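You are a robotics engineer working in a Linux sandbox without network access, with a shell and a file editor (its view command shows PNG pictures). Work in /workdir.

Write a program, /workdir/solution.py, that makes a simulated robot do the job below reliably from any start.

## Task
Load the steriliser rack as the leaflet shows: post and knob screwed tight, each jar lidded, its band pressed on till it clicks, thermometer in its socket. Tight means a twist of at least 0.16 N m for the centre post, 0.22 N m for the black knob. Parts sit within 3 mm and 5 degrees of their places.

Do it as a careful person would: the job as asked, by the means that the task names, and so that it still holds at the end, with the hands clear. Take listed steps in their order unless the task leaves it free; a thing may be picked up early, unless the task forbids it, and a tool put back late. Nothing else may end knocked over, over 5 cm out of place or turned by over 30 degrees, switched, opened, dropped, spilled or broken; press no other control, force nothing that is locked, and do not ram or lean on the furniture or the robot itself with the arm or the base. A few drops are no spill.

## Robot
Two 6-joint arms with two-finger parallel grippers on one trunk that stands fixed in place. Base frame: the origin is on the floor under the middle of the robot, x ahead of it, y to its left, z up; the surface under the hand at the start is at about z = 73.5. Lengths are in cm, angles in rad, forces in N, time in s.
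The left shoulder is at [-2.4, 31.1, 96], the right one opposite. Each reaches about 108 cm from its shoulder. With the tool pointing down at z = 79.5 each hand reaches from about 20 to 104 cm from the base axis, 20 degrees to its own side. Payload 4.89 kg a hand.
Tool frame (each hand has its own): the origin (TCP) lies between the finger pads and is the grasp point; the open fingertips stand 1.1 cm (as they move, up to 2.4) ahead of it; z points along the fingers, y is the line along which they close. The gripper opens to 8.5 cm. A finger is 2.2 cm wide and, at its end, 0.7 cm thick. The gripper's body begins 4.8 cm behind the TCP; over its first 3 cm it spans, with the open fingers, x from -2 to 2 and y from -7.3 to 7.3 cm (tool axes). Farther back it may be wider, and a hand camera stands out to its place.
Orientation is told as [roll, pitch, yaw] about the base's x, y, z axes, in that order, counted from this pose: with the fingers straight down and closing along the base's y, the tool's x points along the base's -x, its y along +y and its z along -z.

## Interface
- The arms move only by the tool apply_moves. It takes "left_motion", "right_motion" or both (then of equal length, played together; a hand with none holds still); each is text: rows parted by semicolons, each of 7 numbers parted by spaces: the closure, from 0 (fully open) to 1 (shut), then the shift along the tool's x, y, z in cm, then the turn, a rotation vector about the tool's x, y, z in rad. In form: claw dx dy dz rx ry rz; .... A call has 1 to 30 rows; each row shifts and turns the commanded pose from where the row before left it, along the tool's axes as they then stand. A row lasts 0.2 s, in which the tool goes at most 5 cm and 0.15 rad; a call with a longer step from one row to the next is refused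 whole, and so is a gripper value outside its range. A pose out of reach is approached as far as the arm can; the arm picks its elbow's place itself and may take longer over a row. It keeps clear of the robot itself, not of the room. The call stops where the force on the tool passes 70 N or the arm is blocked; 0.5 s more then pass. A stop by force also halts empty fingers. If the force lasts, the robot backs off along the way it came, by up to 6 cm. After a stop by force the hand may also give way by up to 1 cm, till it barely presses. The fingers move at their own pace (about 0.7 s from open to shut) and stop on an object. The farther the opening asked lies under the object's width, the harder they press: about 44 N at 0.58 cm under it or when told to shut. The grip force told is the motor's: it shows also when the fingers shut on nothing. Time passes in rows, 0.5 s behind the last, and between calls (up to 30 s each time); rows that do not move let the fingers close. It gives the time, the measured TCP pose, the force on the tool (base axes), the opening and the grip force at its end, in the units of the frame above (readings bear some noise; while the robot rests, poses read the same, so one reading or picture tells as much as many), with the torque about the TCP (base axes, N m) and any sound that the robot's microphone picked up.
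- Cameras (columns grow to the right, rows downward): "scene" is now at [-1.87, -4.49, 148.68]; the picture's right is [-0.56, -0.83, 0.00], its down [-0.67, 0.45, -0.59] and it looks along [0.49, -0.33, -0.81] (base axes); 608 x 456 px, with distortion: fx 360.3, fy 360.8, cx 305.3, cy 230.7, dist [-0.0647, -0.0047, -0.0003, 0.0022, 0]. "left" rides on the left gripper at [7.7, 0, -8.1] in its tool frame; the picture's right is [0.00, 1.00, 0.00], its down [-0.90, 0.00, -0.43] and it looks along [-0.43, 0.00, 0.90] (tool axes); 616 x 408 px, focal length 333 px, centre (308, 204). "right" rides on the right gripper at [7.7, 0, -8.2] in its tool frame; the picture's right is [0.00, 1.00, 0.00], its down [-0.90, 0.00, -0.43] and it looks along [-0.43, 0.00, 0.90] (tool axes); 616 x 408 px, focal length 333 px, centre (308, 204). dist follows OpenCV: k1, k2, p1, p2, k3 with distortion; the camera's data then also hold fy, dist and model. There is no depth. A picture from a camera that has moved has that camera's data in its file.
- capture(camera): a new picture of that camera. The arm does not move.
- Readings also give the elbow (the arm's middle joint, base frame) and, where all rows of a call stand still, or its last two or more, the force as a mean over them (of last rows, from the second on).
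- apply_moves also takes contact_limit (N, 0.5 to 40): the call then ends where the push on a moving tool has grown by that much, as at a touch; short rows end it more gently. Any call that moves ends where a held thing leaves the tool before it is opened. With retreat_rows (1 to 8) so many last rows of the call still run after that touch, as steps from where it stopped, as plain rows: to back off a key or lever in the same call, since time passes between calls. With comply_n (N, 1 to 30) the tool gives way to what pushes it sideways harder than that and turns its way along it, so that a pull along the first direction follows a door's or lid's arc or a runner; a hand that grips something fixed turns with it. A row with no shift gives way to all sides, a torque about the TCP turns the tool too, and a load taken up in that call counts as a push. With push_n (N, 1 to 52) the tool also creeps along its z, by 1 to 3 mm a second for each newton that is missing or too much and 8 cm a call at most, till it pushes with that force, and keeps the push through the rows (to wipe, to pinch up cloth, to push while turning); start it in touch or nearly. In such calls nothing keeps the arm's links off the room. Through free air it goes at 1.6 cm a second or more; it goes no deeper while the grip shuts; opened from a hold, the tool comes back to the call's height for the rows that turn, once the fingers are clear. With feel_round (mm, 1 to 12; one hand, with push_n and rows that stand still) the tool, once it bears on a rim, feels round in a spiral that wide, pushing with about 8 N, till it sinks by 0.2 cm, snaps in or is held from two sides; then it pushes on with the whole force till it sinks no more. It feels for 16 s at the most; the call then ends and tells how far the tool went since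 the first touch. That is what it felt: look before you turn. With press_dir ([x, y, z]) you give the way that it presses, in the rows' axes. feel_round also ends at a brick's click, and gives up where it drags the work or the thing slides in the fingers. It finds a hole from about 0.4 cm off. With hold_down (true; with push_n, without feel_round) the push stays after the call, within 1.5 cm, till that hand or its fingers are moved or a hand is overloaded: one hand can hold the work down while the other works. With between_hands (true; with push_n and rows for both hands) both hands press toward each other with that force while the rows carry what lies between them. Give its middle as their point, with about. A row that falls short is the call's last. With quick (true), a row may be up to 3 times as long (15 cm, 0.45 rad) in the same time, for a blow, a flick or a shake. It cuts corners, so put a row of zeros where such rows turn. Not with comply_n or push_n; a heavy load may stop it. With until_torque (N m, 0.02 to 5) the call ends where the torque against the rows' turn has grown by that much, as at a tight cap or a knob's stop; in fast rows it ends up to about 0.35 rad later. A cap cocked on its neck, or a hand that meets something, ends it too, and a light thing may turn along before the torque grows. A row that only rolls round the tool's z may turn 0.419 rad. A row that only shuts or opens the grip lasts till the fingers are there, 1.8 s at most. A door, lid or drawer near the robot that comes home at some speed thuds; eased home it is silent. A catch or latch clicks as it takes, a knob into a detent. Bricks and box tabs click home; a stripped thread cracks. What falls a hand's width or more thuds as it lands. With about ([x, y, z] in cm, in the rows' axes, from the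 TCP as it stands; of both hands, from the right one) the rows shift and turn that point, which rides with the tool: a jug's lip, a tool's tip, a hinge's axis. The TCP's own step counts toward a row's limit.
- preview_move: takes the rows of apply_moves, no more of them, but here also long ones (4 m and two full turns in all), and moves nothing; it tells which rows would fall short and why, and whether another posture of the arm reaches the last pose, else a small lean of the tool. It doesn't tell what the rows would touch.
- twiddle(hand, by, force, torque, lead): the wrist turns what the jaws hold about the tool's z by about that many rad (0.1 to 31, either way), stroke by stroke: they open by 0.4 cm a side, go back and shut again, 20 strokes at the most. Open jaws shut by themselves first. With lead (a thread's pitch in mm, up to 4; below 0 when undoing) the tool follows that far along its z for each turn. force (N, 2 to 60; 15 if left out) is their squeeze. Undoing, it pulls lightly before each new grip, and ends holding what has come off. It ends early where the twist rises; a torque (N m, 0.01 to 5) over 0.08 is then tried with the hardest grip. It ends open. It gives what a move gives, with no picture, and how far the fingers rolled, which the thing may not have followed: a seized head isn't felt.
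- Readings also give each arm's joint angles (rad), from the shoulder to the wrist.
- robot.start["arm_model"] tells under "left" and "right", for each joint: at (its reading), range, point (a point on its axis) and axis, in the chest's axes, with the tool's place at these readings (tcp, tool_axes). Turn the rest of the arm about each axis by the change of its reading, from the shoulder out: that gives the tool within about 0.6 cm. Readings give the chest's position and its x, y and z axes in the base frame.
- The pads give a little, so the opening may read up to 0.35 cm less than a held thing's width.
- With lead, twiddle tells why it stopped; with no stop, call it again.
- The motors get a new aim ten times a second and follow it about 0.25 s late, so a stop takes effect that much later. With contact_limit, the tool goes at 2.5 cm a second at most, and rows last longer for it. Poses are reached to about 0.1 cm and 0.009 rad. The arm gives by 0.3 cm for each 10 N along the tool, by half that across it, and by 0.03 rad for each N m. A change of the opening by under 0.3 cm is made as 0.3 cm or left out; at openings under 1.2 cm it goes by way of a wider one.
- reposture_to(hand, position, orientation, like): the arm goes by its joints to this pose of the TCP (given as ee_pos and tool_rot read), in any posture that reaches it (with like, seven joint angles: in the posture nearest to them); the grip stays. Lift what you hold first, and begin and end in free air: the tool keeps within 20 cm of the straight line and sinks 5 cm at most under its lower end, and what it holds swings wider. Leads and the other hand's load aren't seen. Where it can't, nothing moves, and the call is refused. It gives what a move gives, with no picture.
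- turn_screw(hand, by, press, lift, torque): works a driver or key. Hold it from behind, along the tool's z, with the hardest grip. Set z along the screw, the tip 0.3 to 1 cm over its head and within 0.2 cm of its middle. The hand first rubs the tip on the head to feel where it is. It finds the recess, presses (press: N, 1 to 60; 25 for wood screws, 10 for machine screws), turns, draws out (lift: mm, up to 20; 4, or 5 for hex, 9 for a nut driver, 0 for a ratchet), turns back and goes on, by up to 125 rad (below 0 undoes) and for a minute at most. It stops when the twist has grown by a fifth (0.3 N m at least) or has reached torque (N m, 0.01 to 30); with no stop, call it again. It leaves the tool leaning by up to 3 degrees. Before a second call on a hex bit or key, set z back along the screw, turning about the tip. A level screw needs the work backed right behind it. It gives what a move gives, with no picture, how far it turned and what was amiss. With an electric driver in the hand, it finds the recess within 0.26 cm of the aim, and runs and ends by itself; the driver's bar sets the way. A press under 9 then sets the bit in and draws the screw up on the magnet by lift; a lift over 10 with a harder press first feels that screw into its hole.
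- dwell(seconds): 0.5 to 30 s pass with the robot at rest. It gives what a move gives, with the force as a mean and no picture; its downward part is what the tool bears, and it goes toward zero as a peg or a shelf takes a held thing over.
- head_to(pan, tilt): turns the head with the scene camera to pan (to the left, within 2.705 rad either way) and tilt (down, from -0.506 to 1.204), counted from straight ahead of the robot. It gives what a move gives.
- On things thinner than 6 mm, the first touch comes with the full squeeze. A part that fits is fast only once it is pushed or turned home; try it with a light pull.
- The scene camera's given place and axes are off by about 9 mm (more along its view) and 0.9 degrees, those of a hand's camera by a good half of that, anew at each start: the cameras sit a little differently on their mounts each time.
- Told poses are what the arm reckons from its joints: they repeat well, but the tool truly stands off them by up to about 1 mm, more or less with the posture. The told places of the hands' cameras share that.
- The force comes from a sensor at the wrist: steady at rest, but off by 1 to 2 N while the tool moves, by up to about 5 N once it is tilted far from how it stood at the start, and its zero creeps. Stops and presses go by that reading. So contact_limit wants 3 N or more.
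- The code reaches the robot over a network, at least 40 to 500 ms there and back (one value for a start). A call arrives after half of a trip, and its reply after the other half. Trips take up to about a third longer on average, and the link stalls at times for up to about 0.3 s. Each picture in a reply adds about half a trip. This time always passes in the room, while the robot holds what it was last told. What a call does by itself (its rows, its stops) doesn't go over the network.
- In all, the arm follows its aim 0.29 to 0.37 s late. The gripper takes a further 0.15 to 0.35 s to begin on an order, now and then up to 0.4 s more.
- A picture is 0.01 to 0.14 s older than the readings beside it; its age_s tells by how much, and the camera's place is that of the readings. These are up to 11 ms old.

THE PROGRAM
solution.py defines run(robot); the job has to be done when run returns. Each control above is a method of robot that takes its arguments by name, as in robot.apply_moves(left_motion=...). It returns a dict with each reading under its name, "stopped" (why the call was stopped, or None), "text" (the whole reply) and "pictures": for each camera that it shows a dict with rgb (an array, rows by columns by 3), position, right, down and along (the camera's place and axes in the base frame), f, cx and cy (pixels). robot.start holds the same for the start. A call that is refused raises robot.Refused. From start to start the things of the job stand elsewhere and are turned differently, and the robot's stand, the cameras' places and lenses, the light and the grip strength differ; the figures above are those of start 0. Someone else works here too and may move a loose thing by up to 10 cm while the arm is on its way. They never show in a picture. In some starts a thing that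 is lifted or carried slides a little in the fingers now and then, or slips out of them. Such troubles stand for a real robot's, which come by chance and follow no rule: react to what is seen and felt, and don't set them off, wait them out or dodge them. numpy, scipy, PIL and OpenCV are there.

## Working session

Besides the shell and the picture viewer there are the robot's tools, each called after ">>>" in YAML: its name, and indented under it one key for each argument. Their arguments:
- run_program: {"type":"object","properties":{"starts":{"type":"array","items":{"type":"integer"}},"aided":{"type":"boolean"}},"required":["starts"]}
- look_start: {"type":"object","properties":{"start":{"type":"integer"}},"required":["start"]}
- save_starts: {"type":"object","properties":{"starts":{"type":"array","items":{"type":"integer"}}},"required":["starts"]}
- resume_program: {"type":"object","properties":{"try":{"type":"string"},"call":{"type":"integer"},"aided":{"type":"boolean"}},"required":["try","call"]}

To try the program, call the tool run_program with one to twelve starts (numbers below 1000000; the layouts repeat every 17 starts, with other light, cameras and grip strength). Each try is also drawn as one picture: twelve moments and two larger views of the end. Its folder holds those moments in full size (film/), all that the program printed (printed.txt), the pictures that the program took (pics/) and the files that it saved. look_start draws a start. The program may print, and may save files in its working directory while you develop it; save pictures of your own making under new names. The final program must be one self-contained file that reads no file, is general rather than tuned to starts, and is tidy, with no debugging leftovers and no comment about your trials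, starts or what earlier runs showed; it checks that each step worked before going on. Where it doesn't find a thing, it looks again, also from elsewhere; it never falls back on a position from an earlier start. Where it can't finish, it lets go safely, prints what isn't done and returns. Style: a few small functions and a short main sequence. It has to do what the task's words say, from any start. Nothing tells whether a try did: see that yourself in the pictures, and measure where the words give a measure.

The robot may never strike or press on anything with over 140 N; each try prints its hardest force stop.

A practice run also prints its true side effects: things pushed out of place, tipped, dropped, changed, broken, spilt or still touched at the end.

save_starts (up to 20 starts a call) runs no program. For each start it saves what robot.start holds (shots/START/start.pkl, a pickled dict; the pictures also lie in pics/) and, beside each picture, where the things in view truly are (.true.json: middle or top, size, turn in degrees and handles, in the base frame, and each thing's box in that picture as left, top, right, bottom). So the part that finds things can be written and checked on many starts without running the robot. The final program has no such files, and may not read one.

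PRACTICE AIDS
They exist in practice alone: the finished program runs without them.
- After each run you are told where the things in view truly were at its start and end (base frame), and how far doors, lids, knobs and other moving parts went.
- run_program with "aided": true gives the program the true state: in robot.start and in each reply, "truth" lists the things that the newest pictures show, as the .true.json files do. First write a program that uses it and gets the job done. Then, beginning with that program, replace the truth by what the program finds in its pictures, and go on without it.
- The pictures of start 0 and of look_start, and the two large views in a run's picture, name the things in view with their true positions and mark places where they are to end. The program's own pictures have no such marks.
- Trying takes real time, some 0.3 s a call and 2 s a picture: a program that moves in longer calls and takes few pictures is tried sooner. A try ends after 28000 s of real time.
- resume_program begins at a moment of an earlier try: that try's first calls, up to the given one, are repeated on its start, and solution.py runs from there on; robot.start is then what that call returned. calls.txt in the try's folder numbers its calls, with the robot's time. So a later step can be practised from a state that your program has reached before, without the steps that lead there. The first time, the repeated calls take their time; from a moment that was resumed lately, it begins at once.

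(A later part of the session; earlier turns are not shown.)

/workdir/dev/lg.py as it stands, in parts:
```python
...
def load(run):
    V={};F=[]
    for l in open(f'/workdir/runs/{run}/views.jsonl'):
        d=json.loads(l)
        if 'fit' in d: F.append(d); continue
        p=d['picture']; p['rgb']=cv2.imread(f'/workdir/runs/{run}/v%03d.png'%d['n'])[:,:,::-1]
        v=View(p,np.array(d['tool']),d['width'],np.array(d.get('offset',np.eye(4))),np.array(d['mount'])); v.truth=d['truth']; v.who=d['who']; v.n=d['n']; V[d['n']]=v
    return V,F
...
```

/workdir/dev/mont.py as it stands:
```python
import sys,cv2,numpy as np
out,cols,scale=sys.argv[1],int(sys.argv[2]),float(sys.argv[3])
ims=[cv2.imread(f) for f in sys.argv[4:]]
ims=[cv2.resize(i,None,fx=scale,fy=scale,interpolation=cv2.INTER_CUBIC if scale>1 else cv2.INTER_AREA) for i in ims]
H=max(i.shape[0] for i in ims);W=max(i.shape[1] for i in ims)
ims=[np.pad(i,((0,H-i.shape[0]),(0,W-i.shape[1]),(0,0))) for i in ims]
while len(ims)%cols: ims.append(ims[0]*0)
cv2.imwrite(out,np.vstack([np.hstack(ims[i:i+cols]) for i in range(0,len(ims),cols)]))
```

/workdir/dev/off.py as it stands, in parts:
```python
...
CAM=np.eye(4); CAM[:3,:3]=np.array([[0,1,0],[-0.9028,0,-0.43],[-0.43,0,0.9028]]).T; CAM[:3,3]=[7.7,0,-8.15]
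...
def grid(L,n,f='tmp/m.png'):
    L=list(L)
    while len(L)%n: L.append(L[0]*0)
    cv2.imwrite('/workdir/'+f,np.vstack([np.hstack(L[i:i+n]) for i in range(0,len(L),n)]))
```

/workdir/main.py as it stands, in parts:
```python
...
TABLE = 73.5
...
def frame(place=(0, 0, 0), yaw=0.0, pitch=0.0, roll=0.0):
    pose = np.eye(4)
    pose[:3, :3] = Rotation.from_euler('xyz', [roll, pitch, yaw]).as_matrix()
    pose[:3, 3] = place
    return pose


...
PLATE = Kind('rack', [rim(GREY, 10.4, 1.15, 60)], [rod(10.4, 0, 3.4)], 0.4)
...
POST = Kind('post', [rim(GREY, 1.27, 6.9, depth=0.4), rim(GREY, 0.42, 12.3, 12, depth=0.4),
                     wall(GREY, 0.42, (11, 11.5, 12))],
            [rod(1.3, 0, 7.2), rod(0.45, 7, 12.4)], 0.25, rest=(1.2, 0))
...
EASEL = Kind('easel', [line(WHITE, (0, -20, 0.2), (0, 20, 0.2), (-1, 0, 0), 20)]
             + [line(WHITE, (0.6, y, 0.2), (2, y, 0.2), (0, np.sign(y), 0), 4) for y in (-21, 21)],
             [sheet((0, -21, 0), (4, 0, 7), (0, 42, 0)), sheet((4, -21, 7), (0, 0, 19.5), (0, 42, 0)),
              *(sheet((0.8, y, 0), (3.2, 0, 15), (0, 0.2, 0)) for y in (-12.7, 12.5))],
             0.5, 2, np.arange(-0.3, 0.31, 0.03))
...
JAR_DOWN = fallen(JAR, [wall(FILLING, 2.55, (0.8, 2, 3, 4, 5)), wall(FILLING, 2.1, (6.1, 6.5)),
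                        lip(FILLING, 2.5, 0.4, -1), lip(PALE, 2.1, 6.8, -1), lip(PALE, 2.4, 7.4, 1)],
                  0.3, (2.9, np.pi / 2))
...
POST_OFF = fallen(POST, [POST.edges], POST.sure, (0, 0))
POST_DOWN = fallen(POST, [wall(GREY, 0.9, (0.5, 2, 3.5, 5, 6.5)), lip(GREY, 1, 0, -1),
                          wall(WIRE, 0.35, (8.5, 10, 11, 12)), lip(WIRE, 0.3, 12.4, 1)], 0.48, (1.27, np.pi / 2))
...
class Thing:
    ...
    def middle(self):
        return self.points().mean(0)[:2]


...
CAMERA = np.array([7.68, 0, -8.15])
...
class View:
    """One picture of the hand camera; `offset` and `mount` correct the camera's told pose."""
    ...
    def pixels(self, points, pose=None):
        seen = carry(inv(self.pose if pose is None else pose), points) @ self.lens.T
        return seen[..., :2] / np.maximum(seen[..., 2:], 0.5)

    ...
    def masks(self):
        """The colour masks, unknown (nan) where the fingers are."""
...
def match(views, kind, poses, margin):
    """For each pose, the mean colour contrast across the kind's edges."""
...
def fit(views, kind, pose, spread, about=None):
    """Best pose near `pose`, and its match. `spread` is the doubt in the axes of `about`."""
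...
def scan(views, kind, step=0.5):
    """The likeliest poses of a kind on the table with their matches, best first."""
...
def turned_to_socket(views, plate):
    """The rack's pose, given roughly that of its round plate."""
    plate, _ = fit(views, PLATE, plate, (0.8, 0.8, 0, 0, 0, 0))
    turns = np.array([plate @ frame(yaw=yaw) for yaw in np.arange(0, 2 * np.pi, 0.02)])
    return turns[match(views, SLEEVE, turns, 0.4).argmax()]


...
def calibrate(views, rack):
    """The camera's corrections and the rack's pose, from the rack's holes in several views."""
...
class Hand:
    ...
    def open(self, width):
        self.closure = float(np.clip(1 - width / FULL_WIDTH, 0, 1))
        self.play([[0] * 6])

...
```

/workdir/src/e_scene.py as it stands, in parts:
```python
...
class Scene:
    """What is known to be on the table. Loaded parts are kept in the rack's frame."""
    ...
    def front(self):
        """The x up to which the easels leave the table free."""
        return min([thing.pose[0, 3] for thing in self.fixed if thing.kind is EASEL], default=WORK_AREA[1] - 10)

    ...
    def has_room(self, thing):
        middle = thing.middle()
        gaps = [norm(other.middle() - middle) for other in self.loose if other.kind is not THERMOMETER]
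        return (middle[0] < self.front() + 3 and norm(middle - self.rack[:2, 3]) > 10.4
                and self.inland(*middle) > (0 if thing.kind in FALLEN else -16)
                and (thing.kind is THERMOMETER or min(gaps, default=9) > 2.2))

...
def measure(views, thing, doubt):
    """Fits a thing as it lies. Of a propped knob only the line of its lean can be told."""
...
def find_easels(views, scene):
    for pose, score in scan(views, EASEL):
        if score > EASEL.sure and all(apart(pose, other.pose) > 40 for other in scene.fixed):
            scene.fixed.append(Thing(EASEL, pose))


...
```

>>> run_program:
  starts: [124,125,126,127,128,129,130,131,132,133,134,135]

```text
start 124: the program ran to its end; ended at 1556 s after 720 calls; force stops 0; side effects: none; picture: runs/037_start124/film.png
truly, at the start (base frame, cm): steriliser rack middle [51.7, -46.8, 76.3], turned 3.0 degrees; jar of cherries middle [49.1, -30.6, 77.2], turned -75.0 degrees; jar of cherries middle [39.5, -17.8, 77.2], turned -175.0 degrees; jar of cherries middle [70.0, -32.8, 77.2], turned 179.0 degrees; jar of cherries middle [29.8, -0.8, 77.2], turned 125.0 degrees; jar of cherries middle [59.8, -30.5, 77.2], turned -90.0 degrees; glass lid middle [49.5, -83.2, 75.0], turned 114.0 degrees; glass lid middle [59.0, -98.5, 75.0], turned 146.0 degrees; glass lid middle [70.0, -93.5, 75.0], turned -164.0 degrees; glass lid middle [49.4, -91.1, 75.0], turned 18.0 degrees; blue hold-down star middle [61.0, -10.8, 74.8], turned -57.0 degrees; dial thermometer middle [66.4, -79.9, 75.1], turned 75.0 degrees; centre post middle [67.2, -70.8, 80.9], turned -90.0 degrees; brass band middle [32.2, -69.5, 74.3], turned 27.0 degrees; brass band middle [62.1, -62.5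, 74.3], turned -98.0 degrees; brass band middle [47.0, -63.6, 74.3], turned 174.0 degrees
truly, at the end (base frame, cm): steriliser rack middle [51.7, -46.8, 76.3], turned 3.0 degrees; jar of cherries middle [58.0, -44.5, 78.4], turned 24.0 degrees; jar of cherries middle [45.4, -45.1, 78.4], turned 173.0 degrees; jar of cherries middle [55.9, -51.9, 78.4], turned 175.0 degrees; jar of cherries middle [51.5, -40.2, 78.4], turned 7.0 degrees; jar of cherries middle [48.2, -52.3, 78.4], turned -177.0 degrees; glass lid middle [56.0, -51.9, 83.0], turned 148.0 degrees; glass lid middle [48.3, -52.3, 83.0], turned -144.0 degrees; glass lid middle [58.0, -44.5, 83.0], turned -140.0 degrees; glass lid middle [51.6, -40.1, 83.0], turned 36.0 degrees; glass lid middle [45.5, -45.1, 83.0], turned -168.0 degrees; blue hold-down star middle [52.4, -46.6, 84.5], turned -69.0 degrees; dial thermometer middle [52.3, -55.9, 81.4], turned -40.0 degrees; centre post middle [51.7, -46.8, 80.9], turned -65.0 degrees; brass band middle [51.5, -40.2, 82.4], turned 7.0 degrees; brass band middle [55.9, -51.9, 82.4], turned -121.0 degrees
jar: it slipped
jar: it slipped
The rack is loaded.

start 125: the program ran to its end; ended at 1307 s after 550 calls; force stops 0; side effects: none; picture: runs/037_start125/film.png
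truly, at the start (base frame, cm): steriliser rack middle [58.6, -46.0, 76.3], turned -90.0 degrees; jar of cherries middle [41.9, -33.6, 77.2], turned -147.0 degrees; jar of cherries middle [43.0, -23.7, 77.2], turned -52.0 degrees; jar of cherries middle [47.5, -10.7, 77.2], turned 157.0 degrees; jar of cherries middle [36.8, -2.5, 77.2], turned 36.0 degrees; jar of cherries middle [67.4, -28.8, 77.2], turned 12.0 degrees; glass lid middle [51.3, -93.5, 75.0], turned -178.0 degrees; glass lid middle [50.9, -82.9, 75.0], turned -80.0 degrees; glass lid middle [58.7, -85.8, 75.0], turned 90.0 degrees; glass lid middle [53.0, -101.1, 75.0], turned -79.0 degrees; glass lid middle [30.4, -92.3, 75.0], turned -4.0 degrees; blue hold-down star middle [64.7, -12.1, 74.8], turned -52.0 degrees; dial thermometer middle [44.6, -58.5, 74.6], turned -31.0 degrees; centre post middle [69.3, -72.3, 80.9], turned -89.0 degrees; brass band middle [46.2, -74.4, 74.3], turned 108.0 degrees; brass band middle [64.1, -62.4, 74.3], turned 62.0 degrees
truly, at the end (base frame, cm): steriliser rack middle [58.6, -46.0, 76.3], turned -90.0 degrees; jar of cherries middle [60.7, -52.3, 78.4], turned 145.0 degrees; jar of cherries middle [53.3, -49.9, 78.4], turned 174.0 degrees; jar of cherries middle [60.8, -39.7, 78.4], turned 52.0 degrees; jar of cherries middle [53.4, -42.1, 78.4], turned -1.0 degrees; jar of cherries middle [65.3, -46.0, 78.4], turned -27.0 degrees; glass lid middle [65.3, -46.0, 83.0], turned -136.0 degrees; glass lid middle [53.3, -50.0, 83.0], turned -35.0 degrees; glass lid middle [53.4, -42.1, 83.0], turned 128.0 degrees; glass lid middle [60.8, -39.7, 83.0], turned 7.0 degrees; glass lid middle [60.7, -52.4, 83.0], turned 41.0 degrees; blue hold-down star middle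 [59.3, -46.0, 84.5], turned -90.0 degrees; dial thermometer middle [49.5, -45.8, 81.4], turned -21.0 degrees; centre post middle [58.6, -46.0, 80.9], turned -69.0 degrees; brass band middle [53.3, -49.9, 82.4], turned -163.0 degrees; brass band middle [60.7, -52.3, 82.4], turned 92.0 degrees
The rack is loaded.

start 126: the program ran to its end; ended at 1785 s after 836 calls; force stops 0; side effects: none; picture: runs/037_start126/film.png
truly, at the start (base frame, cm): steriliser rack middle [53.8, -40.8, 76.3], turned -89.0 degrees; jar of cherries middle [51.5, -24.5, 77.2], turned 123.0 degrees; jar of cherries middle [34.1, -5.4, 77.2], turned -125.0 degrees; jar of cherries middle [44.4, -3.0, 77.2], turned -76.0 degrees; jar of cherries middle [28.9, 5.4, 77.2], turned -61.0 degrees; jar of cherries middle [36.2, -22.1, 77.2], turned -110.0 degrees; glass lid middle [34.3, -42.6, 75.0], turned 13.0 degrees; glass lid middle [28.6, -66.4, 75.0], turned 94.0 degrees; glass lid middle [46.2, -82.7, 75.0], turned 65.0 degrees; glass lid middle [39.7, -64.6, 75.0], turned 35.0 degrees; glass lid middle [47.3, -93.5, 75.0], turned -124.0 degrees; blue hold-down star middle [60.0, -7.1, 74.8], turned -54.0 degrees; dial thermometer middle [36.0, -59.7, 74.6], turned -7.0 degrees; centre post middle [56.9, -68.3, 80.9], turned -103.0 degrees; brass band middle [28.7, -77.1, 74.3], turned -101.0 degrees; brass band middle [47.9, -59.5, 74.3], turned 8.0 degrees
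truly, at the end (base frame, cm): steriliser rack middle [53.6, -40.8, 76.3], turned -88.0 degrees; jar of cherries middle [55.8, -47.0, 78.4], turned 89.0 degrees; jar of cherries middle [48.4, -44.8, 78.4], turned 101.0 degrees; jar of cherries middle [60.3, -40.6, 78.4], turned -143.0 degrees; jar of cherries middle [48.2, -37.0, 78.4], turned -99.0 degrees; jar of cherries middle [55.4, -34.4, 78.4], turned 154.0 degrees; glass lid middle [55.9, -47.0, 83.0], turned 26.0 degrees; glass lid middle [48.2, -37.0, 83.0], turned 118.0 degrees; glass lid middle [55.4, -34.4, 83.0], turned 164.0 degrees; glass lid middle [48.5, -44.8, 83.0], turned 13.0 degrees; glass lid middle [60.3, -40.6, 83.0], turned -77.0 degrees; blue hold-down star middle [54.3, -40.8, 84.5], turned -88.0 degrees; dial thermometer middle [44.2, -40.9, 81.4], turned 62.0 degrees; centre post middle [53.6, -40.8, 80.9], turned -69.0 degrees; brass band middle [55.4, -34.4, 82.4], turned 53.0 degrees; brass band middle [55.8, -47.0, 82.4], turned -25.0 degrees
jar: it slipped
lid: the fingers missed it
lid: it slipped
band: it slipped
The rack is loaded.

start 127: the program ran to its end; ended at 1442 s after 614 calls; force stops 0; side effects: none; picture: runs/037_start127/film.png
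truly, at the start (base frame, cm): steriliser rack middle [53.6, -41.0, 76.3], turned -90.0 degrees; jar of cherries middle [36.6, -21.8, 77.2], turned -106.0 degrees; jar of cherries middle [45.8, -4.0, 77.2], turned -145.0 degrees; jar of cherries middle [51.7, -24.0, 77.2], turned -143.0 degrees; jar of cherries middle [45.9, 6.6, 77.2], turned -31.0 degrees; jar of cherries middle [63.5, -21.9, 77.2], turned 31.0 degrees; glass lid middle [33.9, -36.7, 75.0], turned -8.0 degrees; glass lid middle [28.2, -58.5, 75.0], turned -160.0 degrees; glass lid middle [42.4, -96.0, 75.0], turned -152.0 degrees; glass lid middle [66.2, -56.1, 75.0], turned -87.0 degrees; glass lid middle [47.7, -74.1, 75.0], turned 163.0 degrees; blue hold-down star middle [60.7, -5.6, 74.8], turned -93.0 degrees; dial thermometer middle [63.8, -79.6, 74.6], turned 1.0 degrees; centre post middle [65.3, -65.3, 80.9], turned -118.0 degrees; brass band middle [48.8, -58.1, 74.3], turned -94.0 degrees; brass band middle [65.2, -94.4, 74.3], turned 91.0 degrees
truly, at the end (base frame, cm): steriliser rack middle [53.6, -41.0, 76.3], turned -90.0 degrees; jar of cherries middle [55.7, -34.7, 78.4], turned 157.0 degrees; jar of cherries middle [48.2, -44.8, 78.4], turned 87.0 degrees; jar of cherries middle [55.7, -47.3, 78.4], turned 172.0 degrees; jar of cherries middle [48.3, -37.0, 78.4], turned -69.0 degrees; jar of cherries middle [60.2, -40.9, 78.4], turned -1.0 degrees; glass lid middle [55.7, -47.3, 83.0], turned -16.0 degrees; glass lid middle [48.2, -44.8, 83.0], turned -85.0 degrees; glass lid middle [55.6, -34.7, 83.0], turned -62.0 degrees; glass lid middle [48.3, -37.0, 83.0], turned -87.0 degrees; glass lid middle [60.2, -40.9, 83.0], turned -159.0 degrees; blue hold-down star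 middle [54.3, -41.0, 84.5], turned -90.0 degrees; dial thermometer middle [44.3, -40.9, 81.4], turned -58.0 degrees; centre post middle [53.6, -41.0, 80.9], turned -92.0 degrees; brass band middle [55.7, -47.3, 82.4], turned -109.0 degrees; brass band middle [60.2, -40.9, 82.4], turned 144.0 degrees
jar: it is not where it was
The rack is loaded.

start 128: the program ran to its end; ended at 1347 s after 602 calls; force stops 0; side effects: none; picture: runs/037_start128/film.png
truly, at the start (base frame, cm): steriliser rack middle [63.6, -46.0, 76.3], turned -90.0 degrees; jar of cherries middle [46.9, -12.8, 77.2], turned -100.0 degrees; jar of cherries middle [55.6, -17.8, 77.2], turned -103.0 degrees; jar of cherries middle [61.4, -29.3, 77.2], turned -138.0 degrees; jar of cherries middle [41.1, 6.8, 77.2], turned -150.0 degrees; jar of cherries middle [72.7, -29.9, 77.2], turned 174.0 degrees; glass lid middle [44.2, -33.9, 75.0], turned -149.0 degrees; glass lid middle [45.6, -43.8, 75.0], turned 91.0 degrees; glass lid middle [61.1, -62.8, 75.0], turned -36.0 degrees; glass lid middle [47.6, -94.5, 75.0], turned 36.0 degrees; glass lid middle [59.1, -94.4, 75.0], turned 161.0 degrees; blue hold-down star middle [70.0, -12.1, 74.8], turned -54.0 degrees; dial thermometer middle [77.7, -51.7, 74.6], turned 151.0 degrees; centre post middle [72.0, -71.4, 80.9], turned -99.0 degrees; brass band middle [73.1, -62.6, 74.3], turned -138.0 degrees; brass band middle [56.1, -71.8, 74.3], turned -169.0 degrees
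truly, at the end (base frame, cm): steriliser rack middle [63.6, -46.0, 76.3], turned -90.0 degrees; jar of cherries middle [58.3, -50.0, 78.4], turned 140.0 degrees; jar of cherries middle [58.4, -42.2, 78.4], turned -118.0 degrees; jar of cherries middle [65.8, -52.3, 78.4], turned -175.0 degrees; jar of cherries middle [65.7, -39.7, 78.4], turned 85.0 degrees; jar of cherries middle [70.3, -46.1, 78.4], turned 138.0 degrees; glass lid middle [65.7, -39.8, 83.0], turned -111.0 degrees; glass lid middle [70.4, -46.0, 83.0], turned 101.0 degrees; glass lid middle [65.8, -52.4, 83.0], turned -35.0 degrees; glass lid middle [58.3, -49.9, 83.0], turned 90.0 degrees; glass lid middle [58.4, -42.2, 83.0], turned -162.0 degrees; blue hold-down star middle [64.3, -46.0, 84.5], turned -90.0 degrees; dial thermometer middle [54.3, -46.1, 81.4], turned -8.0 degrees; centre post middle [63.6, -46.0, 80.9], turned -66.0 degrees; brass band middle [65.8, -52.3, 82.4], turned 41.0 degrees; brass band middle [70.3, -46.1, 82.4], turned -122.0 degrees
The rack is loaded.

start 129: the program ran to its end; ended at 938 s after 386 calls; force stops 0; side effects: none; picture: runs/037_start129/film.png
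truly, at the start (base frame, cm): steriliser rack middle [64.8, -46.5, 76.3], turned -88.0 degrees; jar of cherries middle [36.7, -30.2, 77.2], turned 153.0 degrees; jar of cherries middle [46.6, -36.9, 77.2], turned -6.0 degrees; jar of cherries middle [46.7, -23.1, 77.2], turned -49.0 degrees; jar of cherries middle [44.2, -7.1, 77.2], turned -97.0 degrees; jar of cherries middle [72.3, -30.0, 77.2], turned 38.0 degrees; glass lid middle [58.0, -67.4, 75.0], turned -165.0 degrees; glass lid middle [43.4, -45.5, 75.0], turned 95.0 degrees; glass lid middle [61.8, -86.1, 75.0], turned -168.0 degrees; glass lid middle [55.0, -100.0, 75.0], turned 59.0 degrees; glass lid middle [63.3, -93.5, 75.0], turned -170.0 degrees; blue hold-down star middle [66.2, -12.6, 74.8], turned -45.0 degrees; dial thermometer middle [77.1, -69.9, 75.3], turned -44.0 degrees; centre post middle [73.1, -69.5, 80.9], turned -84.0 degrees; brass band middle [72.3, -61.8, 74.3], turned 90.0 degrees; brass band middle [34.8, -79.5, 74.3], turned 124.0 degrees
truly, at the end (base frame, cm): steriliser rack middle [64.8, -46.5, 76.3], turned -89.0 degrees; jar of cherries middle [59.3, -42.7, 78.4], turned 154.0 degrees; jar of cherries middle [59.5, -50.6, 78.4], turned 93.0 degrees; jar of cherries middle [71.3, -46.4, 78.4], turned -93.0 degrees; jar of cherries middle [66.7, -40.2, 78.4], turned 153.0 degrees; jar of cherries middle [78.5, -34.1, 76.4], turned -151.0 degrees; glass lid middle [58.0, -67.4, 75.0], turned -165.0 degrees; glass lid middle [43.4, -45.5, 75.0], turned 95.0 degrees; glass lid middle [61.8, -86.1, 75.0], turned -168.0 degrees; glass lid middle [55.0, -100.0, 75.0], turned 59.0 degrees; glass lid middle [63.3, -93.5, 75.0], turned -170.0 degrees; blue hold-down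 star middle [66.2, -12.6, 74.8], turned -45.0 degrees; dial thermometer middle [77.1, -69.9, 75.3], turned -44.0 degrees; centre post middle [64.8, -46.5, 80.9], turned -70.0 degrees; brass band middle [72.3, -61.8, 74.3], turned 90.0 degrees; brass band middle [34.8, -79.5, 74.3], turned 124.0 degrees
jar: it slipped
jar: it is not to be seen
jar: it is not to be seen
jar: it is not to be seen
jar: it is not to be seen
jar: it is not to be seen
jar: it is not to be seen
jar: it is not to be seen
jar: it is not to be seen
Not done: the jar is not in its place. Still to be loaded: star, jar, lid, band, knob, thermometer.

start 130: the program ran to its end; ended at 1589 s after 752 calls; force stops 0; side effects: none; picture: runs/037_start130/film.png
truly, at the start (base frame, cm): steriliser rack middle [56.3, -43.6, 76.3], turned -87.0 degrees; jar of cherries middle [33.0, -26.2, 77.2], turned -160.0 degrees; jar of cherries middle [43.2, -8.5, 77.2], turned -69.0 degrees; jar of cherries middle [59.1, -21.0, 77.2], turned 6.0 degrees; jar of cherries middle [27.6, -0.8, 77.2], turned 109.0 degrees; jar of cherries middle [51.4, -28.0, 77.2], turned 179.0 degrees; glass lid middle [40.0, -54.2, 75.0], turned -66.0 degrees; glass lid middle [44.0, -73.2, 75.0], turned -92.0 degrees; glass lid middle [45.5, -81.4, 75.0], turned -94.0 degrees; glass lid middle [56.5, -93.2, 75.0], turned 77.0 degrees; blue hold-down star middle [58.7, -3.9, 74.8], turned -77.0 degrees; dial thermometer middle [55.8, -81.2, 74.6], turned -127.0 degrees; centre post middle [62.2, -65.8, 80.9], turned -90.0 degrees; brass band middle [51.0, -62.6, 74.3], turned 170.0 degrees; brass band middle [55.5, -73.2, 74.3], turned 71.0 degrees; brass band middle [35.5, -84.9, 74.3],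 turned -135.0 degrees
truly, at the end (base frame, cm): steriliser rack middle [56.2, -43.5, 76.3], turned -87.0 degrees; jar of cherries middle [50.8, -39.8, 78.4], turned -166.0 degrees; jar of cherries middle [51.2, -47.6, 78.4], turned 166.0 degrees; jar of cherries middle [62.9, -43.3, 78.4], turned -37.0 degrees; jar of cherries middle [58.1, -37.1, 78.4], turned -21.0 degrees; jar of cherries middle [58.6, -49.6, 78.4], turned 158.0 degrees; glass lid middle [58.7, -49.6, 83.0], turned 83.0 degrees; glass lid middle [50.9, -39.8, 83.0], turned -40.0 degrees; glass lid middle [62.8, -43.3, 83.0], turned -59.0 degrees; glass lid middle [51.2, -47.5, 83.0], turned -39.0 degrees; glass lid middle [58.1, -37.0, 83.0], turned 156.0 degrees; blue hold-down star middle [56.9, -43.4, 84.5], turned -88.0 degrees; dial thermometer middle [46.9, -43.9, 81.4], turned 130.0 degrees; centre post middle [56.2, -43.5, 80.9], turned -65.0 degrees; brass band middle [51.2, -47.6, 82.4], turned -113.0 degrees; brass band middle [58.6, -49.6, 82.4], turned 118.0 degrees
knob: the fingers met something
knob: the fingers met something
thermometer: it slipped
The rack is loaded.

start 131: the program ran to its end; ended at 587 s after 266 calls; force stops 0; side effects: none; picture: runs/037_start131/film.png
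truly, at the start (base frame, cm): steriliser rack middle [55.6, -40.2, 76.3], turned -89.0 degrees; jar of cherries middle [46.1, -24.0, 77.2], turned -78.0 degrees; jar of cherries middle [40.7, -15.0, 77.2], turned -157.0 degrees; jar of cherries middle [40.4, -5.0, 77.2], turned -120.0 degrees; jar of cherries middle [39.4, 8.9, 77.2], turned -147.0 degrees; jar of cherries middle [60.7, -23.9, 77.2], turned -111.0 degrees; glass lid middle [38.1, -29.2, 75.0], turned 100.0 degrees; glass lid middle [35.6, -41.9, 75.0], turned 163.0 degrees; glass lid middle [48.0, -77.0, 75.0], turned 71.0 degrees; glass lid middle [55.6, -85.2, 75.0], turned 72.0 degrees; glass lid middle [24.5, -80.1, 75.0], turned 115.0 degrees; blue hold-down star middle [58.4, -4.2, 74.8], turned -62.0 degrees; dial thermometer middle [65.3, -71.0, 75.3], turned -91.0 degrees; centre post middle [61.2, -66.9, 80.9], turned -75.0 degrees; brass band middle [42.6, -60.7, 74.3], turned -73.0 degrees; brass band middle [53.5, -57.8, 74.3], turned 12.0 degrees
truly, at the end (base frame, cm): steriliser rack middle [55.6, -40.2, 76.3], turned -89.0 degrees; jar of cherries middle [46.1, -24.0, 77.2], turned -78.0 degrees; jar of cherries middle [40.7, -15.0, 77.2], turned -157.0 degrees; jar of cherries middle [40.4, -5.0, 77.2], turned -120.0 degrees; jar of cherries middle [39.4, 8.9, 77.2], turned -147.0 degrees; jar of cherries middle [60.7, -23.9, 77.2], turned -111.0 degrees; glass lid middle [38.1, -29.2, 75.0], turned 100.0 degrees; glass lid middle [35.6, -41.9, 75.0], turned 163.0 degrees; glass lid middle [48.0, -77.0, 75.0], turned 71.0 degrees; glass lid middle [55.6, -85.2, 75.0], turned 72.0 degrees; glass lid middle [24.5, -80.1, 75.0], turned 115.0 degrees; blue hold-down star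 middle [58.4, -4.2, 74.8], turned -62.0 degrees; dial thermometer middle [65.3, -71.0, 75.4], turned -91.0 degrees; centre post middle [65.8, -60.0, 75.0], turned -29.0 degrees; brass band middle [42.6, -60.7, 74.3], turned -73.0 degrees; brass band middle [53.5, -57.8, 74.3], turned 12.0 degrees
post: it slipped
post: it is not to be seen
post: it is not to be seen
post: it is not where it was
post: it is not to be seen
post: it is not to be seen
post: it is not where it was
post: it is not to be seen
Not done: the post is not in its place. Still to be loaded: star, jar, lid, band, post, knob, thermometer.

start 132: the program ran to its end; ended at 510 s after 237 calls; force stops 0; side effects: none; picture: runs/037_start132/film.png
truly, at the start (base frame, cm): steriliser rack middle [59.4, -48.0, 76.3], turned -92.0 degrees; jar of cherries middle [47.1, -21.2, 77.2], turned 120.0 degrees; jar of cherries middle [35.7, -19.2, 77.2], turned 41.0 degrees; jar of cherries middle [47.6, -11.6, 77.2], turned -79.0 degrees; jar of cherries middle [39.0, -2.7, 77.2], turned 166.0 degrees; jar of cherries middle [65.1, -30.1, 77.2], turned -137.0 degrees; glass lid middle [43.4, -58.9, 75.0], turned 2.0 degrees; glass lid middle [31.2, -80.3, 75.0], turned -41.0 degrees; glass lid middle [45.7, -67.6, 75.0], turned -180.0 degrees; glass lid middle [34.3, -64.0, 75.0], turned -139.0 degrees; glass lid middle [57.1, -69.0, 75.0], turned -121.0 degrees; blue hold-down star middle [64.9, -11.9, 74.8], turned -53.0 degrees; dial thermometer middle [53.4, -81.5, 74.6], turned -99.0 degrees; centre post middle [71.0, -71.1, 80.9], turned -101.0 degrees; brass band middle [41.7, -39.2, 74.3], turned 14.0 degrees; brass band middle [71.7, -88.9, 74.3], turned -5.0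 degrees
truly, at the end (base frame, cm): steriliser rack middle [59.4, -48.0, 76.3], turned -92.0 degrees; jar of cherries middle [47.1, -21.2, 77.2], turned 120.0 degrees; jar of cherries middle [35.7, -19.2, 77.2], turned 41.0 degrees; jar of cherries middle [47.6, -11.6, 77.2], turned -79.0 degrees; jar of cherries middle [39.0, -2.7, 77.2], turned 166.0 degrees; jar of cherries middle [65.1, -30.1, 77.2], turned -137.0 degrees; glass lid middle [43.4, -58.9, 75.0], turned 2.0 degrees; glass lid middle [31.2, -80.3, 75.0], turned -41.0 degrees; glass lid middle [57.1, -69.0, 75.0], turned -121.0 degrees; blue hold-down star middle [64.9, -11.9, 74.8], turned -53.0 degrees; dial thermometer middle [53.4, -81.5, 74.6], turned -99.0 degrees; centre post middle [71.0, -71.1, 80.9], turned -101.0 degrees; brass band middle [41.7, -39.2, 74.3], turned 14.0 degrees; brass band middle [71.7, -88.9, 74.3], turned -5.0 degrees; brass band middle [61.1, -99.5, 74.3], turned -62.0 degrees; brass band middle [31.7, -93.3, 74.3], turned 3.0 degrees
post: it is not to be seen
post: it is not to be seen
post: it is not to be seen
post: it is not to be seen
post: it is not to be seen
post: it is not where it was
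post: it is not to be seen
post: it is not to be seen
Not done: the post is not in its place. Still to be loaded: star, jar, lid, band, post, knob, thermometer.

start 133: the program ran to its end; ended at 1406 s after 565 calls; force stops 0; side effects: none; picture: runs/037_start133/film.png
truly, at the start (base frame, cm): steriliser rack middle [53.6, -46.0, 76.3], turned -90.0 degrees; jar of cherries middle [35.3, -51.1, 77.2], turned -116.0 degrees; jar of cherries middle [34.0, -12.1, 77.2], turned -113.0 degrees; jar of cherries middle [34.8, -40.3, 77.2], turned 72.0 degrees; jar of cherries middle [49.0, 6.6, 77.2], turned 78.0 degrees; jar of cherries middle [56.3, -28.5, 77.2], turned 15.0 degrees; glass lid middle [36.3, -62.3, 75.0], turned -72.0 degrees; glass lid middle [41.3, -70.4, 75.0], turned -111.0 degrees; glass lid middle [44.5, -83.6, 75.0], turned 104.0 degrees; glass lid middle [63.7, -91.5, 75.0], turned -94.0 degrees; glass lid middle [54.4, -94.5, 75.0], turned -65.0 degrees; blue hold-down star middle [55.0, -10.3, 74.8], turned -176.0 degrees; dial thermometer middle [58.6, -63.7, 74.6], turned 168.0 degrees; centre post middle [63.4, -69.6, 80.9], turned -87.0 degrees; brass band middle [49.9, -62.0, 74.3], turned -138.0 degrees; brass band middle [53.7, -71.6, 74.3], turned -82.0 degrees
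truly, at the end (base frame, cm): steriliser rack middle [53.6, -46.0, 76.3], turned -91.0 degrees; jar of cherries middle [48.3, -42.0, 78.4], turned -72.0 degrees; jar of cherries middle [55.8, -39.7, 78.4], turned 135.0 degrees; jar of cherries middle [55.6, -52.4, 78.4], turned 19.0 degrees; jar of cherries middle [60.3, -46.1, 78.4], turned 2.0 degrees; jar of cherries middle [48.3, -49.8, 78.4], turned -113.0 degrees; glass lid middle [48.3, -49.8, 83.0], turned -28.0 degrees; glass lid middle [55.6, -52.4, 83.0], turned -88.0 degrees; glass lid middle [60.4, -46.1, 83.0], turned 149.0 degrees; glass lid middle [55.8, -39.6, 83.0], turned -20.0 degrees; blue hold-down star middle [53.8, -46.6, 84.5], turned -162.0 degrees; dial thermometer middle [44.3, -45.9, 81.4], turned -58.0 degrees; centre post middle [53.6, -46.0, 80.9], turned -67.0 degrees; brass band middle [55.6, -52.4, 82.4], turned 41.0 degrees; brass band middle [48.3, -49.8, 82.4], turned 15.0 degrees; brass band middle [55.8, -39.7, 82.4], turned -80.0 degrees
The rack is loaded.

start 134: the program ran to its end; ended at 1393 s after 579 calls; force stops 0; side effects: none; picture: runs/037_start134/film.png
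truly, at the start (base frame, cm): steriliser rack middle [57.3, -40.5, 76.3], turned -82.0 degrees; jar of cherries middle [36.8, -54.5, 77.2], turned 178.0 degrees; jar of cherries middle [41.1, -22.6, 77.2], turned -112.0 degrees; jar of cherries middle [66.6, 10.6, 77.2], turned 106.0 degrees; jar of cherries middle [57.6, 15.5, 77.2], turned 81.0 degrees; jar of cherries middle [32.2, -3.6, 77.2], turned -158.0 degrees; glass lid middle [61.5, -58.5, 75.0], turned -10.0 degrees; glass lid middle [26.5, -56.1, 75.0], turned -176.0 degrees; glass lid middle [64.3, -87.2, 75.0], turned -151.0 degrees; glass lid middle [46.9, -77.8, 75.0], turned 87.0 degrees; glass lid middle [49.2, -85.1, 75.0], turned 99.0 degrees; blue hold-down star middle [58.4, -7.5, 74.8], turned -52.0 degrees; dial thermometer middle [66.5, -69.1, 75.3], turned -46.0 degrees; centre post middle [62.0, -66.8, 80.9], turned -92.0 degrees; brass band middle [51.7, -59.1, 74.3], turned -97.0 degrees; brass band middle [50.1, -94.9, 74.3], turned 59.0 degrees
truly, at the end (base frame, cm): steriliser rack middle [57.2, -40.5, 76.3], turned -82.0 degrees; jar of cherries middle [63.9, -39.5, 78.4], turned -166.0 degrees; jar of cherries middle [51.5, -37.3, 78.4], turned -116.0 degrees; jar of cherries middle [52.6, -45.0, 78.4], turned 0.0 degrees; jar of cherries middle [60.2, -46.4, 78.4], turned -30.0 degrees; jar of cherries middle [58.5, -33.9, 78.4], turned 91.0 degrees; glass lid middle [63.9, -39.5, 83.0], turned 5.0 degrees; glass lid middle [60.2, -46.4, 83.0], turned -123.0 degrees; glass lid middle [52.7, -45.0, 83.0], turned -102.0 degrees; glass lid middle [51.5, -37.2, 83.0], turned 125.0 degrees; glass lid middle [58.6, -33.9, 83.0], turned -161.0 degrees; blue hold-down star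 middle [57.8, -40.4, 84.5], turned -82.0 degrees; dial thermometer middle [48.0, -41.9, 81.4], turned -69.0 degrees; centre post middle [57.2, -40.5, 80.9], turned -62.0 degrees; brass band middle [60.2, -46.4, 82.4], turned -120.0 degrees; brass band middle [63.9, -39.5, 82.4], turned 126.0 degrees
The rack is loaded.

start 135: the program ran to its end; ended at 1376 s after 613 calls; force stops 0; side effects: none; picture: runs/037_start135/film.png
truly, at the start (base frame, cm): steriliser rack middle [53.6, -51.0, 76.3], turned -90.0 degrees; jar of cherries middle [45.1, -32.1, 77.2], turned -94.0 degrees; jar of cherries middle [36.1, -28.2, 77.2], turned -19.0 degrees; jar of cherries middle [31.4, -43.0, 77.2], turned -113.0 degrees; jar of cherries middle [41.0, -1.8, 77.2], turned -96.0 degrees; jar of cherries middle [55.2, -28.8, 77.2], turned -61.0 degrees; glass lid middle [36.9, -53.9, 75.0], turned -149.0 degrees; glass lid middle [48.7, -96.4, 75.0], turned -105.0 degrees; glass lid middle [44.0, -69.6, 75.0], turned -11.0 degrees; glass lid middle [61.5, -94.4, 75.0], turned 111.0 degrees; glass lid middle [50.5, -105.7, 75.0], turned 55.0 degrees; blue hold-down star middle [55.2, -11.5, 74.8], turned 87.0 degrees; dial thermometer middle [60.1, -97.0, 75.4], turned -1.0 degrees; centre post middle [63.7, -75.7, 80.9], turned -82.0 degrees; brass band middle [54.0, -67.3, 74.3], turned -48.0 degrees; brass band middle [53.9, -76.2, 74.3], turned -90.0 degrees
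truly, at the end (base frame, cm): steriliser rack middle [53.7, -51.0, 76.3], turned -90.0 degrees; jar of cherries middle [48.3, -47.1, 78.4], turned -93.0 degrees; jar of cherries middle [55.8, -44.8, 78.4], turned -101.0 degrees; jar of cherries middle [55.8, -57.2, 78.4], turned -151.0 degrees; jar of cherries middle [48.4, -54.8, 78.4], turned 130.0 degrees; jar of cherries middle [60.4, -51.0, 78.4], turned -98.0 degrees; glass lid middle [55.8, -57.2, 83.0], turned -133.0 degrees; glass lid middle [48.4, -54.8, 83.0], turned -53.0 degrees; glass lid middle [60.4, -51.0, 83.0], turned 19.0 degrees; glass lid middle [55.7, -44.7, 83.0], turned -163.0 degrees; blue hold-down star middle [53.2, -50.6, 84.5], turned 54.0 degrees; dial thermometer middle [44.5, -50.9, 81.4], turned 166.0 degrees; centre post middle [53.7, -51.0, 80.9], turned -65.0 degrees; brass band middle [55.8, -57.2, 82.4], turned -55.0 degrees; brass band middle [48.4, -54.8, 82.4], turned 75.0 degrees; brass band middle [60.4, -51.0, 82.4], turned 35.0 degrees
jar: it is not where it was
The rack is loaded.
```

```bash
cd /workdir && cp solution.py tmp/sol_037.py && ls runs/037_start132/pics/*_right.png | xargs -n1 basename | cut -c1-3 | tr '\n' ' '; echo; ls runs/037_start131/pics/*_right.png | xargs -n1 basename | cut -c1-3 | tr '\n' ' '; echo; ls runs/037_start129/pics/*_right.png | xargs -n1 basename | cut -c1-3 | tr '\n' ' '; F=$(ls runs/037_start132/pics/*_right.png | sed -n 2,7p); python dev/mont.py tmp/m1.png 3 0.75 $F
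```

```text
000 005 008 012 016 020 025 028 030 033 035 038 040 046 050 054 058 062 066 072 075 079 083 088 094 100 103 107 111 114 120 126 129 132 137 140 144 150 153 156 160 165 171 178 181 187 192 195 199 203 206 211 217 220 223 227 230 234 240 243 246 250 254 260 
000 005 008 012 016 020 025 028 030 033 035 038 040 044 048 051 058 074 078 081 086 089 094 100 103 107 111 115 122 128 131 134 139 142 148 152 156 160 166 169 172 177 180 184 190 193 196 200 205 211 217 220 223 227 230 236 240 244 248 253 256 260 264 267 271 277 280 283 287 291 297 
000 005 008 012 016 020 025 028 030 033 035 038 040 045 049 052 058 068 103 112 120 126 139 142 145 149 153 157 163 171 181 186 197 203 209 217 225 230 233 236 241 245 251 257 260 263 267 270 275 281 284 287 291 294 298 304 307 310 314 318 324 330 333 336 340 343 348 354 357 360 364 367 371 377 380 383 387 391 397 403 406 409 413 416 421 
```

View /workdir/tmp/m1.png

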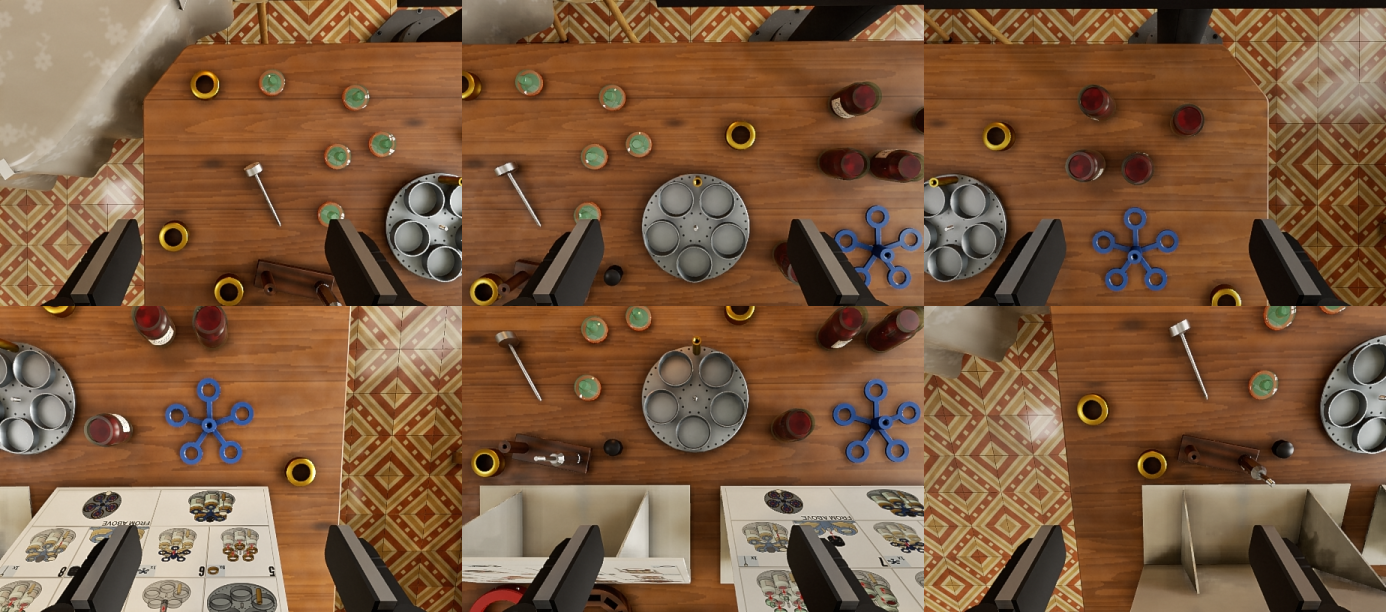

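```bash
cd /workdir && cat > dev/un.py <<'EOF'
"""Offline access to the pictures of unaided runs."""
import sys,os,glob; sys.path.insert(0,'/workdir/dev')
from off import *
def numbers(run): return sorted(int(f.split('/')[-1][:3]) for f in glob.glob(f'/workdir/runs/{run}/pics/*_right.png'))[1:]
def pic(run,n,w,corr=(np.eye(4),np.eye(4))):
    b=f'/workdir/runs/{run}/pics/%03d_right'%n
    p=json.load(open(b+'.json')); p['rgb']=cv2.imread(b+'.png')[:,:,::-1]
    v=View(p,None,w,*corr); v.tool=v.told@inv(CAM); v.tool[:3,3]=v.told[:3,3]-v.tool[:3,:3]@CAMERA; v.n=n
    return v
def calib(run):
    f=f'/workdir/tmp/cal_{run}.pkl'
    if not os.path.exists(f):
        ns=numbers(run)
        views=[pic(run,n,8.53) for n in ns[:6]]; close=[pic(run,n,8.53) for n in ns[6:12]]
        corr,rack=calibrate(close+views,turned_to_socket(close,scan(views,PLATE)[0][0]))
        sc=Scene(); sc.rack=rack; find_easels([pic(run,n,8.53,corr) for n in ns[:6]],sc)
        pickle.dump((corr,rack,[t.pose for t in sc.fixed]),open(f,'wb'))
    corr,rack,E=pickle.load(open(f,'rb')); sc=Scene(); sc.rack=rack; sc.fixed=[Thing(EASEL,p) for p in E]
    return corr,sc
def crop(v,p,size=100,z=3,mask=None):
    c=v.pixels(np.array([p],float))[0]
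    if not(10<c[0]<606 and 10<c[1]<398): return None
    im=v.picture['rgb'][:,:,::-1].copy() if mask is None else cv2.cvtColor((np.nan_to_num(v.masks[mask],nan=.3)*255).astype(np.uint8),cv2.COLOR_GRAY2BGR)
    return cv2.resize(cv2.getRectSubPix(im,(size,size),(float(c[0]),float(c[1]))),None,fx=z,fy=z,interpolation=cv2.INTER_CUBIC)
EOF
cat > dev/t_132.py <<'EOF'
from un import *
L=[]
run='037_start132'; corr,sc=calib(run); ns=numbers(run); print('front',sc.front())
true=frame((71,-71.1,74.7))
for g in (ns[:6],ns[12:18],ns[18:24]):
    vs=[pic(run,n,8.53,corr) for n in g]
    print(g,'true fit %.2f'%fit(vs,POST,true,(.3,.3,0,0,0,0))[1],'per view',[round(match([v],POST,true[None],.2)[0],2) for v in vs])
    for form in (POST,POST_OFF,POST_DOWN):
        print('  ',form.rest,[(p[:2,3].round(0).tolist(),round(float(s),2),round(measure(vs,Thing(form,p),.6)[1],2)) for p,s in scan(vs,form) if sc.has_room(Thing(form,p))][:5])
    L+=[c for c in (crop(v,(71,-71.1,81),90,3) for v in vs) if c is not None]
grid(L[:15],5)
EOF
cd dev && python t_132.py
```

```text
front 76.5
[5, 8, 12, 16, 20, 25] true fit 0.40 per view [np.float64(0.28), np.float64(0.0), np.float64(0.0), np.float64(0.0), np.float64(0.18), np.float64(0.47)]
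   (1.2, 0) [([28.0, -25.0], 0.47, np.float64(0.1)), ([28.0, -22.0], 0.47, np.float64(0.14)), ([30.0, 2.0], 0.43, np.float64(0.13)), ([45.0, -20.0], 0.43, np.float64(0.1))]
   (0, 0) [([56.0, -102.0], 0.43, np.float64(0.1)), ([29.0, 3.0], 0.42, np.float64(0.15))]
   (1.27, 1.5707963267948966) [([47.0, -84.0], 0.47, np.float64(0.34)), ([77.0, -43.0], 0.39, np.float64(0.35)), ([78.0, -0.0], 0.39, np.float64(0.36))]
[46, 50, 54, 58, 62, 66] true fit 0.35 per view [np.float64(0.0), np.float64(0.0), np.float64(0.0), np.float64(0.0), np.float64(0.1), np.float64(0.48)]
   (1.2, 0) [([26.0, 10.0], 0.46, np.float64(0.21)), ([40.0, 0.0], 0.46, np.float64(0.2)), ([70.0, -72.0], 0.44, np.float64(0.2)), ([23.0, -16.0], 0.42, np.float64(0.17))]
   (0, 0) [([40.0, 0.0], 0.47, np.float64(0.17)), ([34.0, -79.0], 0.39, np.float64(0.14))]
   (1.27, 1.5707963267948966) [([47.0, -84.0], 0.49, np.float64(0.34)), ([77.0, -21.0], 0.45, np.float64(0.41)), ([77.0, -43.0], 0.44, np.float64(0.38)), ([58.0, -79.0], 0.42, np.float64(0.3))]
[72, 75, 79, 83, 88, 94] true fit 0.33 per view [np.float64(0.0), np.float64(0.3), np.float64(0.0), np.float64(0.0), np.float64(0.4), np.float64(0.2)]
   (1.2, 0) [([63.0, -108.0], 0.59, np.float64(0.2)), ([54.0, -107.0], 0.49, np.float64(0.22)), ([51.0, -105.0], 0.48, np.float64(0.21)), ([68.0, -112.0], 0.46, np.float64(0.03))]
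   (0, 0) [([65.0, -12.0], 0.46, np.float64(0.05)), ([40.0, -20.0], 0.46, np.float64(0.22)), ([44.0, -58.0], 0.42, np.float64(0.13)), ([30.0, 0.0], 0.41, np.float64(0.13)), ([48.0, -18.0], 0.41, np.float64(0.12))]
   (1.27, 1.5707963267948966) [([48.0, -84.0], 0.49, np.float64(0.31)), ([77.0, -43.0], 0.45, np.float64(0.36)), ([60.0, -78.0], 0.44, np.float64(0.29)), ([42.0, -86.0], 0.43, np.float64(0.34))]
```

View /workdir/tmp/m.png

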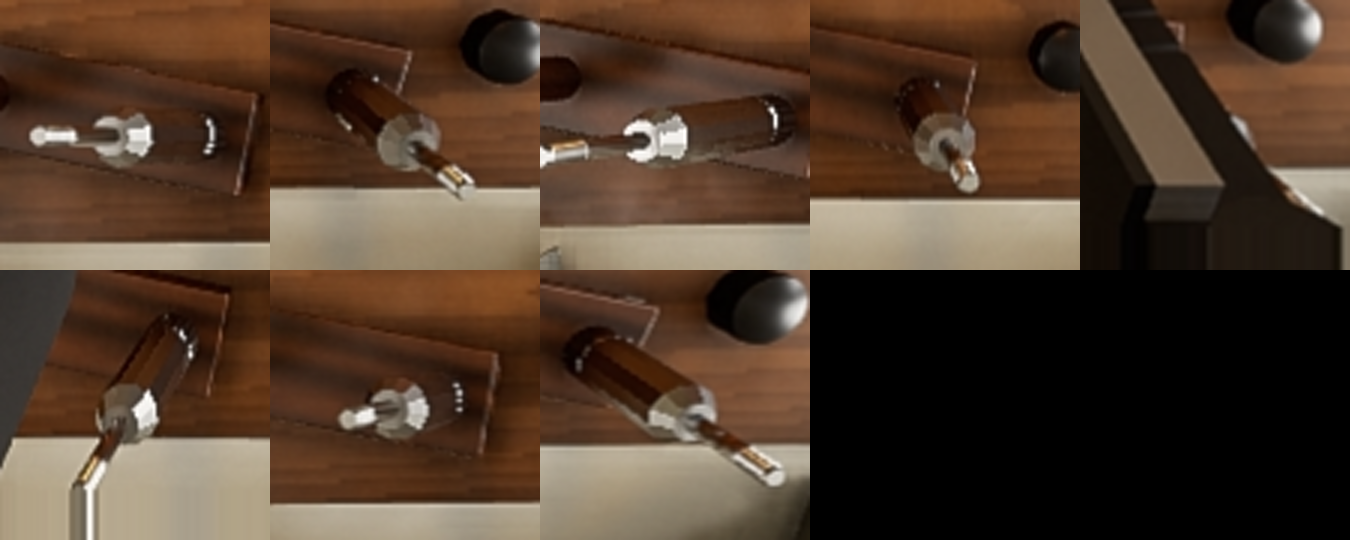

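```bash
cd /workdir && cat > dev/t_131.py <<'EOF'
from un import *
L=[]
def best(vs,form,c):
    R=[]
    for yaw in np.arange(0,2*np.pi,0.2):
        p=frame(c,yaw,form.rest[1])@frame((0,0,-form.body[:,2].max()/2)); p[2,3]=TABLE+form.rest[0]
        R.append((match(vs,form,p[None],.4)[0],yaw,p))
    p=max(R,key=lambda r:r[0])[2]
    return measure(vs,Thing(form,p),.6)
for run,form,c,w,first in (('037_start131',POST_DOWN,(65.8,-60,75),3.9,16),('037_start129',JAR_DOWN,(78.5,-34.1,76.4),7.05,35)):
    corr,sc=calib(run); ns=numbers(run); print(run,'front',sc.front())
    if run.endswith('129'): first=ns.index(257)
    for k in range(3):
        g=ns[first+6*k:first+6*k+6]
        vs=[pic(run,n,w,corr) for n in g]
        th,s=best(vs,form,c)
        print(g,'true fit %.2f'%s,th.middle().round(1),'room',sc.has_room(th),'per view',[round(float(match([v],form,th.pose[None],.2)[0]),2) for v in vs])
        print('  ',[(Thing(form,p).middle().round(0).tolist(),round(float(s),2),round(float(measure(vs,Thing(form,p),.6)[1]),2)) for p,s in scan(vs,form) if sc.has_room(Thing(form,p))][:8])
        C=[x for x in (crop(v,c,135,2) for v in vs) if x is not None][-3:]
        L+=C
grid(L[:20],5)
EOF
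cd dev && python t_131.py
```

```text
037_start131 front 71.0
[74, 78, 81, 86, 89, 94] true fit 0.35 [ 64.8 -61.9] room True per view [0.0, 0.0, 0.0, 0.0, 0.45, 0.25]
   [([63.0, -71.0], 0.55, 0.43), ([65.0, -60.0], 0.5, 0.35), ([72.0, -10.0], 0.44, 0.31), ([72.0, -33.0], 0.43, 0.31), ([66.0, -59.0], 0.42, 0.24)]
[100, 103, 107, 111, 115, 122] true fit 0.34 [ 65.6 -60.5] room True per view [0.26, 0.44, 0.39, 0.59, 0.23, 0.07]
   [([64.0, -70.0], 0.54, 0.43), ([72.0, -9.0], 0.46, 0.29), ([72.0, -33.0], 0.45, 0.3), ([65.0, -61.0], 0.44, 0.34), ([61.0, -3.0], 0.39, 0.3)]
[128, 131, 134, 139, 142, 148] true fit 0.39 [ 64.5 -61.8] room True per view [0.0, 0.0, 0.0, 0.0, 0.5, 0.28]
   [([64.0, -71.0], 0.55, 0.41), ([64.0, -62.0], 0.51, 0.39), ([72.0, -32.0], 0.47, 0.3), ([72.0, -1.0], 0.46, 0.4), ([72.0, -81.0], 0.43, 0.3), ([72.0, -11.0], 0.42, 0.31)]
037_start129 front 81.0
[257, 260, 263, 267, 270, 275] true fit 0.35 [ 78.4 -34.5] room True per view [0.0, 0.0, 0.0, 0.24, 0.47, 0.0]
   [([65.0, -21.0], 0.32, 0.12), ([73.0, -70.0], 0.3, 0.2), ([71.0, -94.0], 0.29, 0.2), ([72.0, 3.0], 0.29, 0.27), ([79.0, -32.0], 0.28, 0.23), ([83.0, -3.0], 0.28, 0.28), ([83.0, -52.0], 0.28, 0.18)]
[281, 284, 287, 291, 294, 298] true fit 0.28 [ 78.7 -34.4] room True per view [0.0, 0.0, 0.0, 0.13, 0.39, 0.32]
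   [([65.0, -19.0], 0.37, 0.19), ([78.0, -34.0], 0.35, 0.28), ([72.0, -18.0], 0.34, 0.17), ([72.0, -17.0], 0.33, 0.13), ([70.0, -10.0], 0.32, 0.2), ([78.0, -34.0], 0.29, 0.28), ([74.0, -69.0], 0.27, 0.16), ([60.0, -15.0], 0.27, 0.13)]
[304, 307, 310, 314, 318, 324] true fit 0.34 [ 78.5 -34.5] room True per view [0.0, 0.0, 0.35, 0.27, 0.31, 0.0]
   [([79.0, -32.0], 0.34, 0.2), ([72.0, -9.0], 0.33, 0.19), ([63.0, -6.0], 0.31, 0.24), ([69.0, -10.0], 0.3, 0.2), ([63.0, -8.0], 0.29, 0.2), ([61.0, -14.0], 0.29, 0.17), ([61.0, -6.0], 0.29, 0.17)]
```

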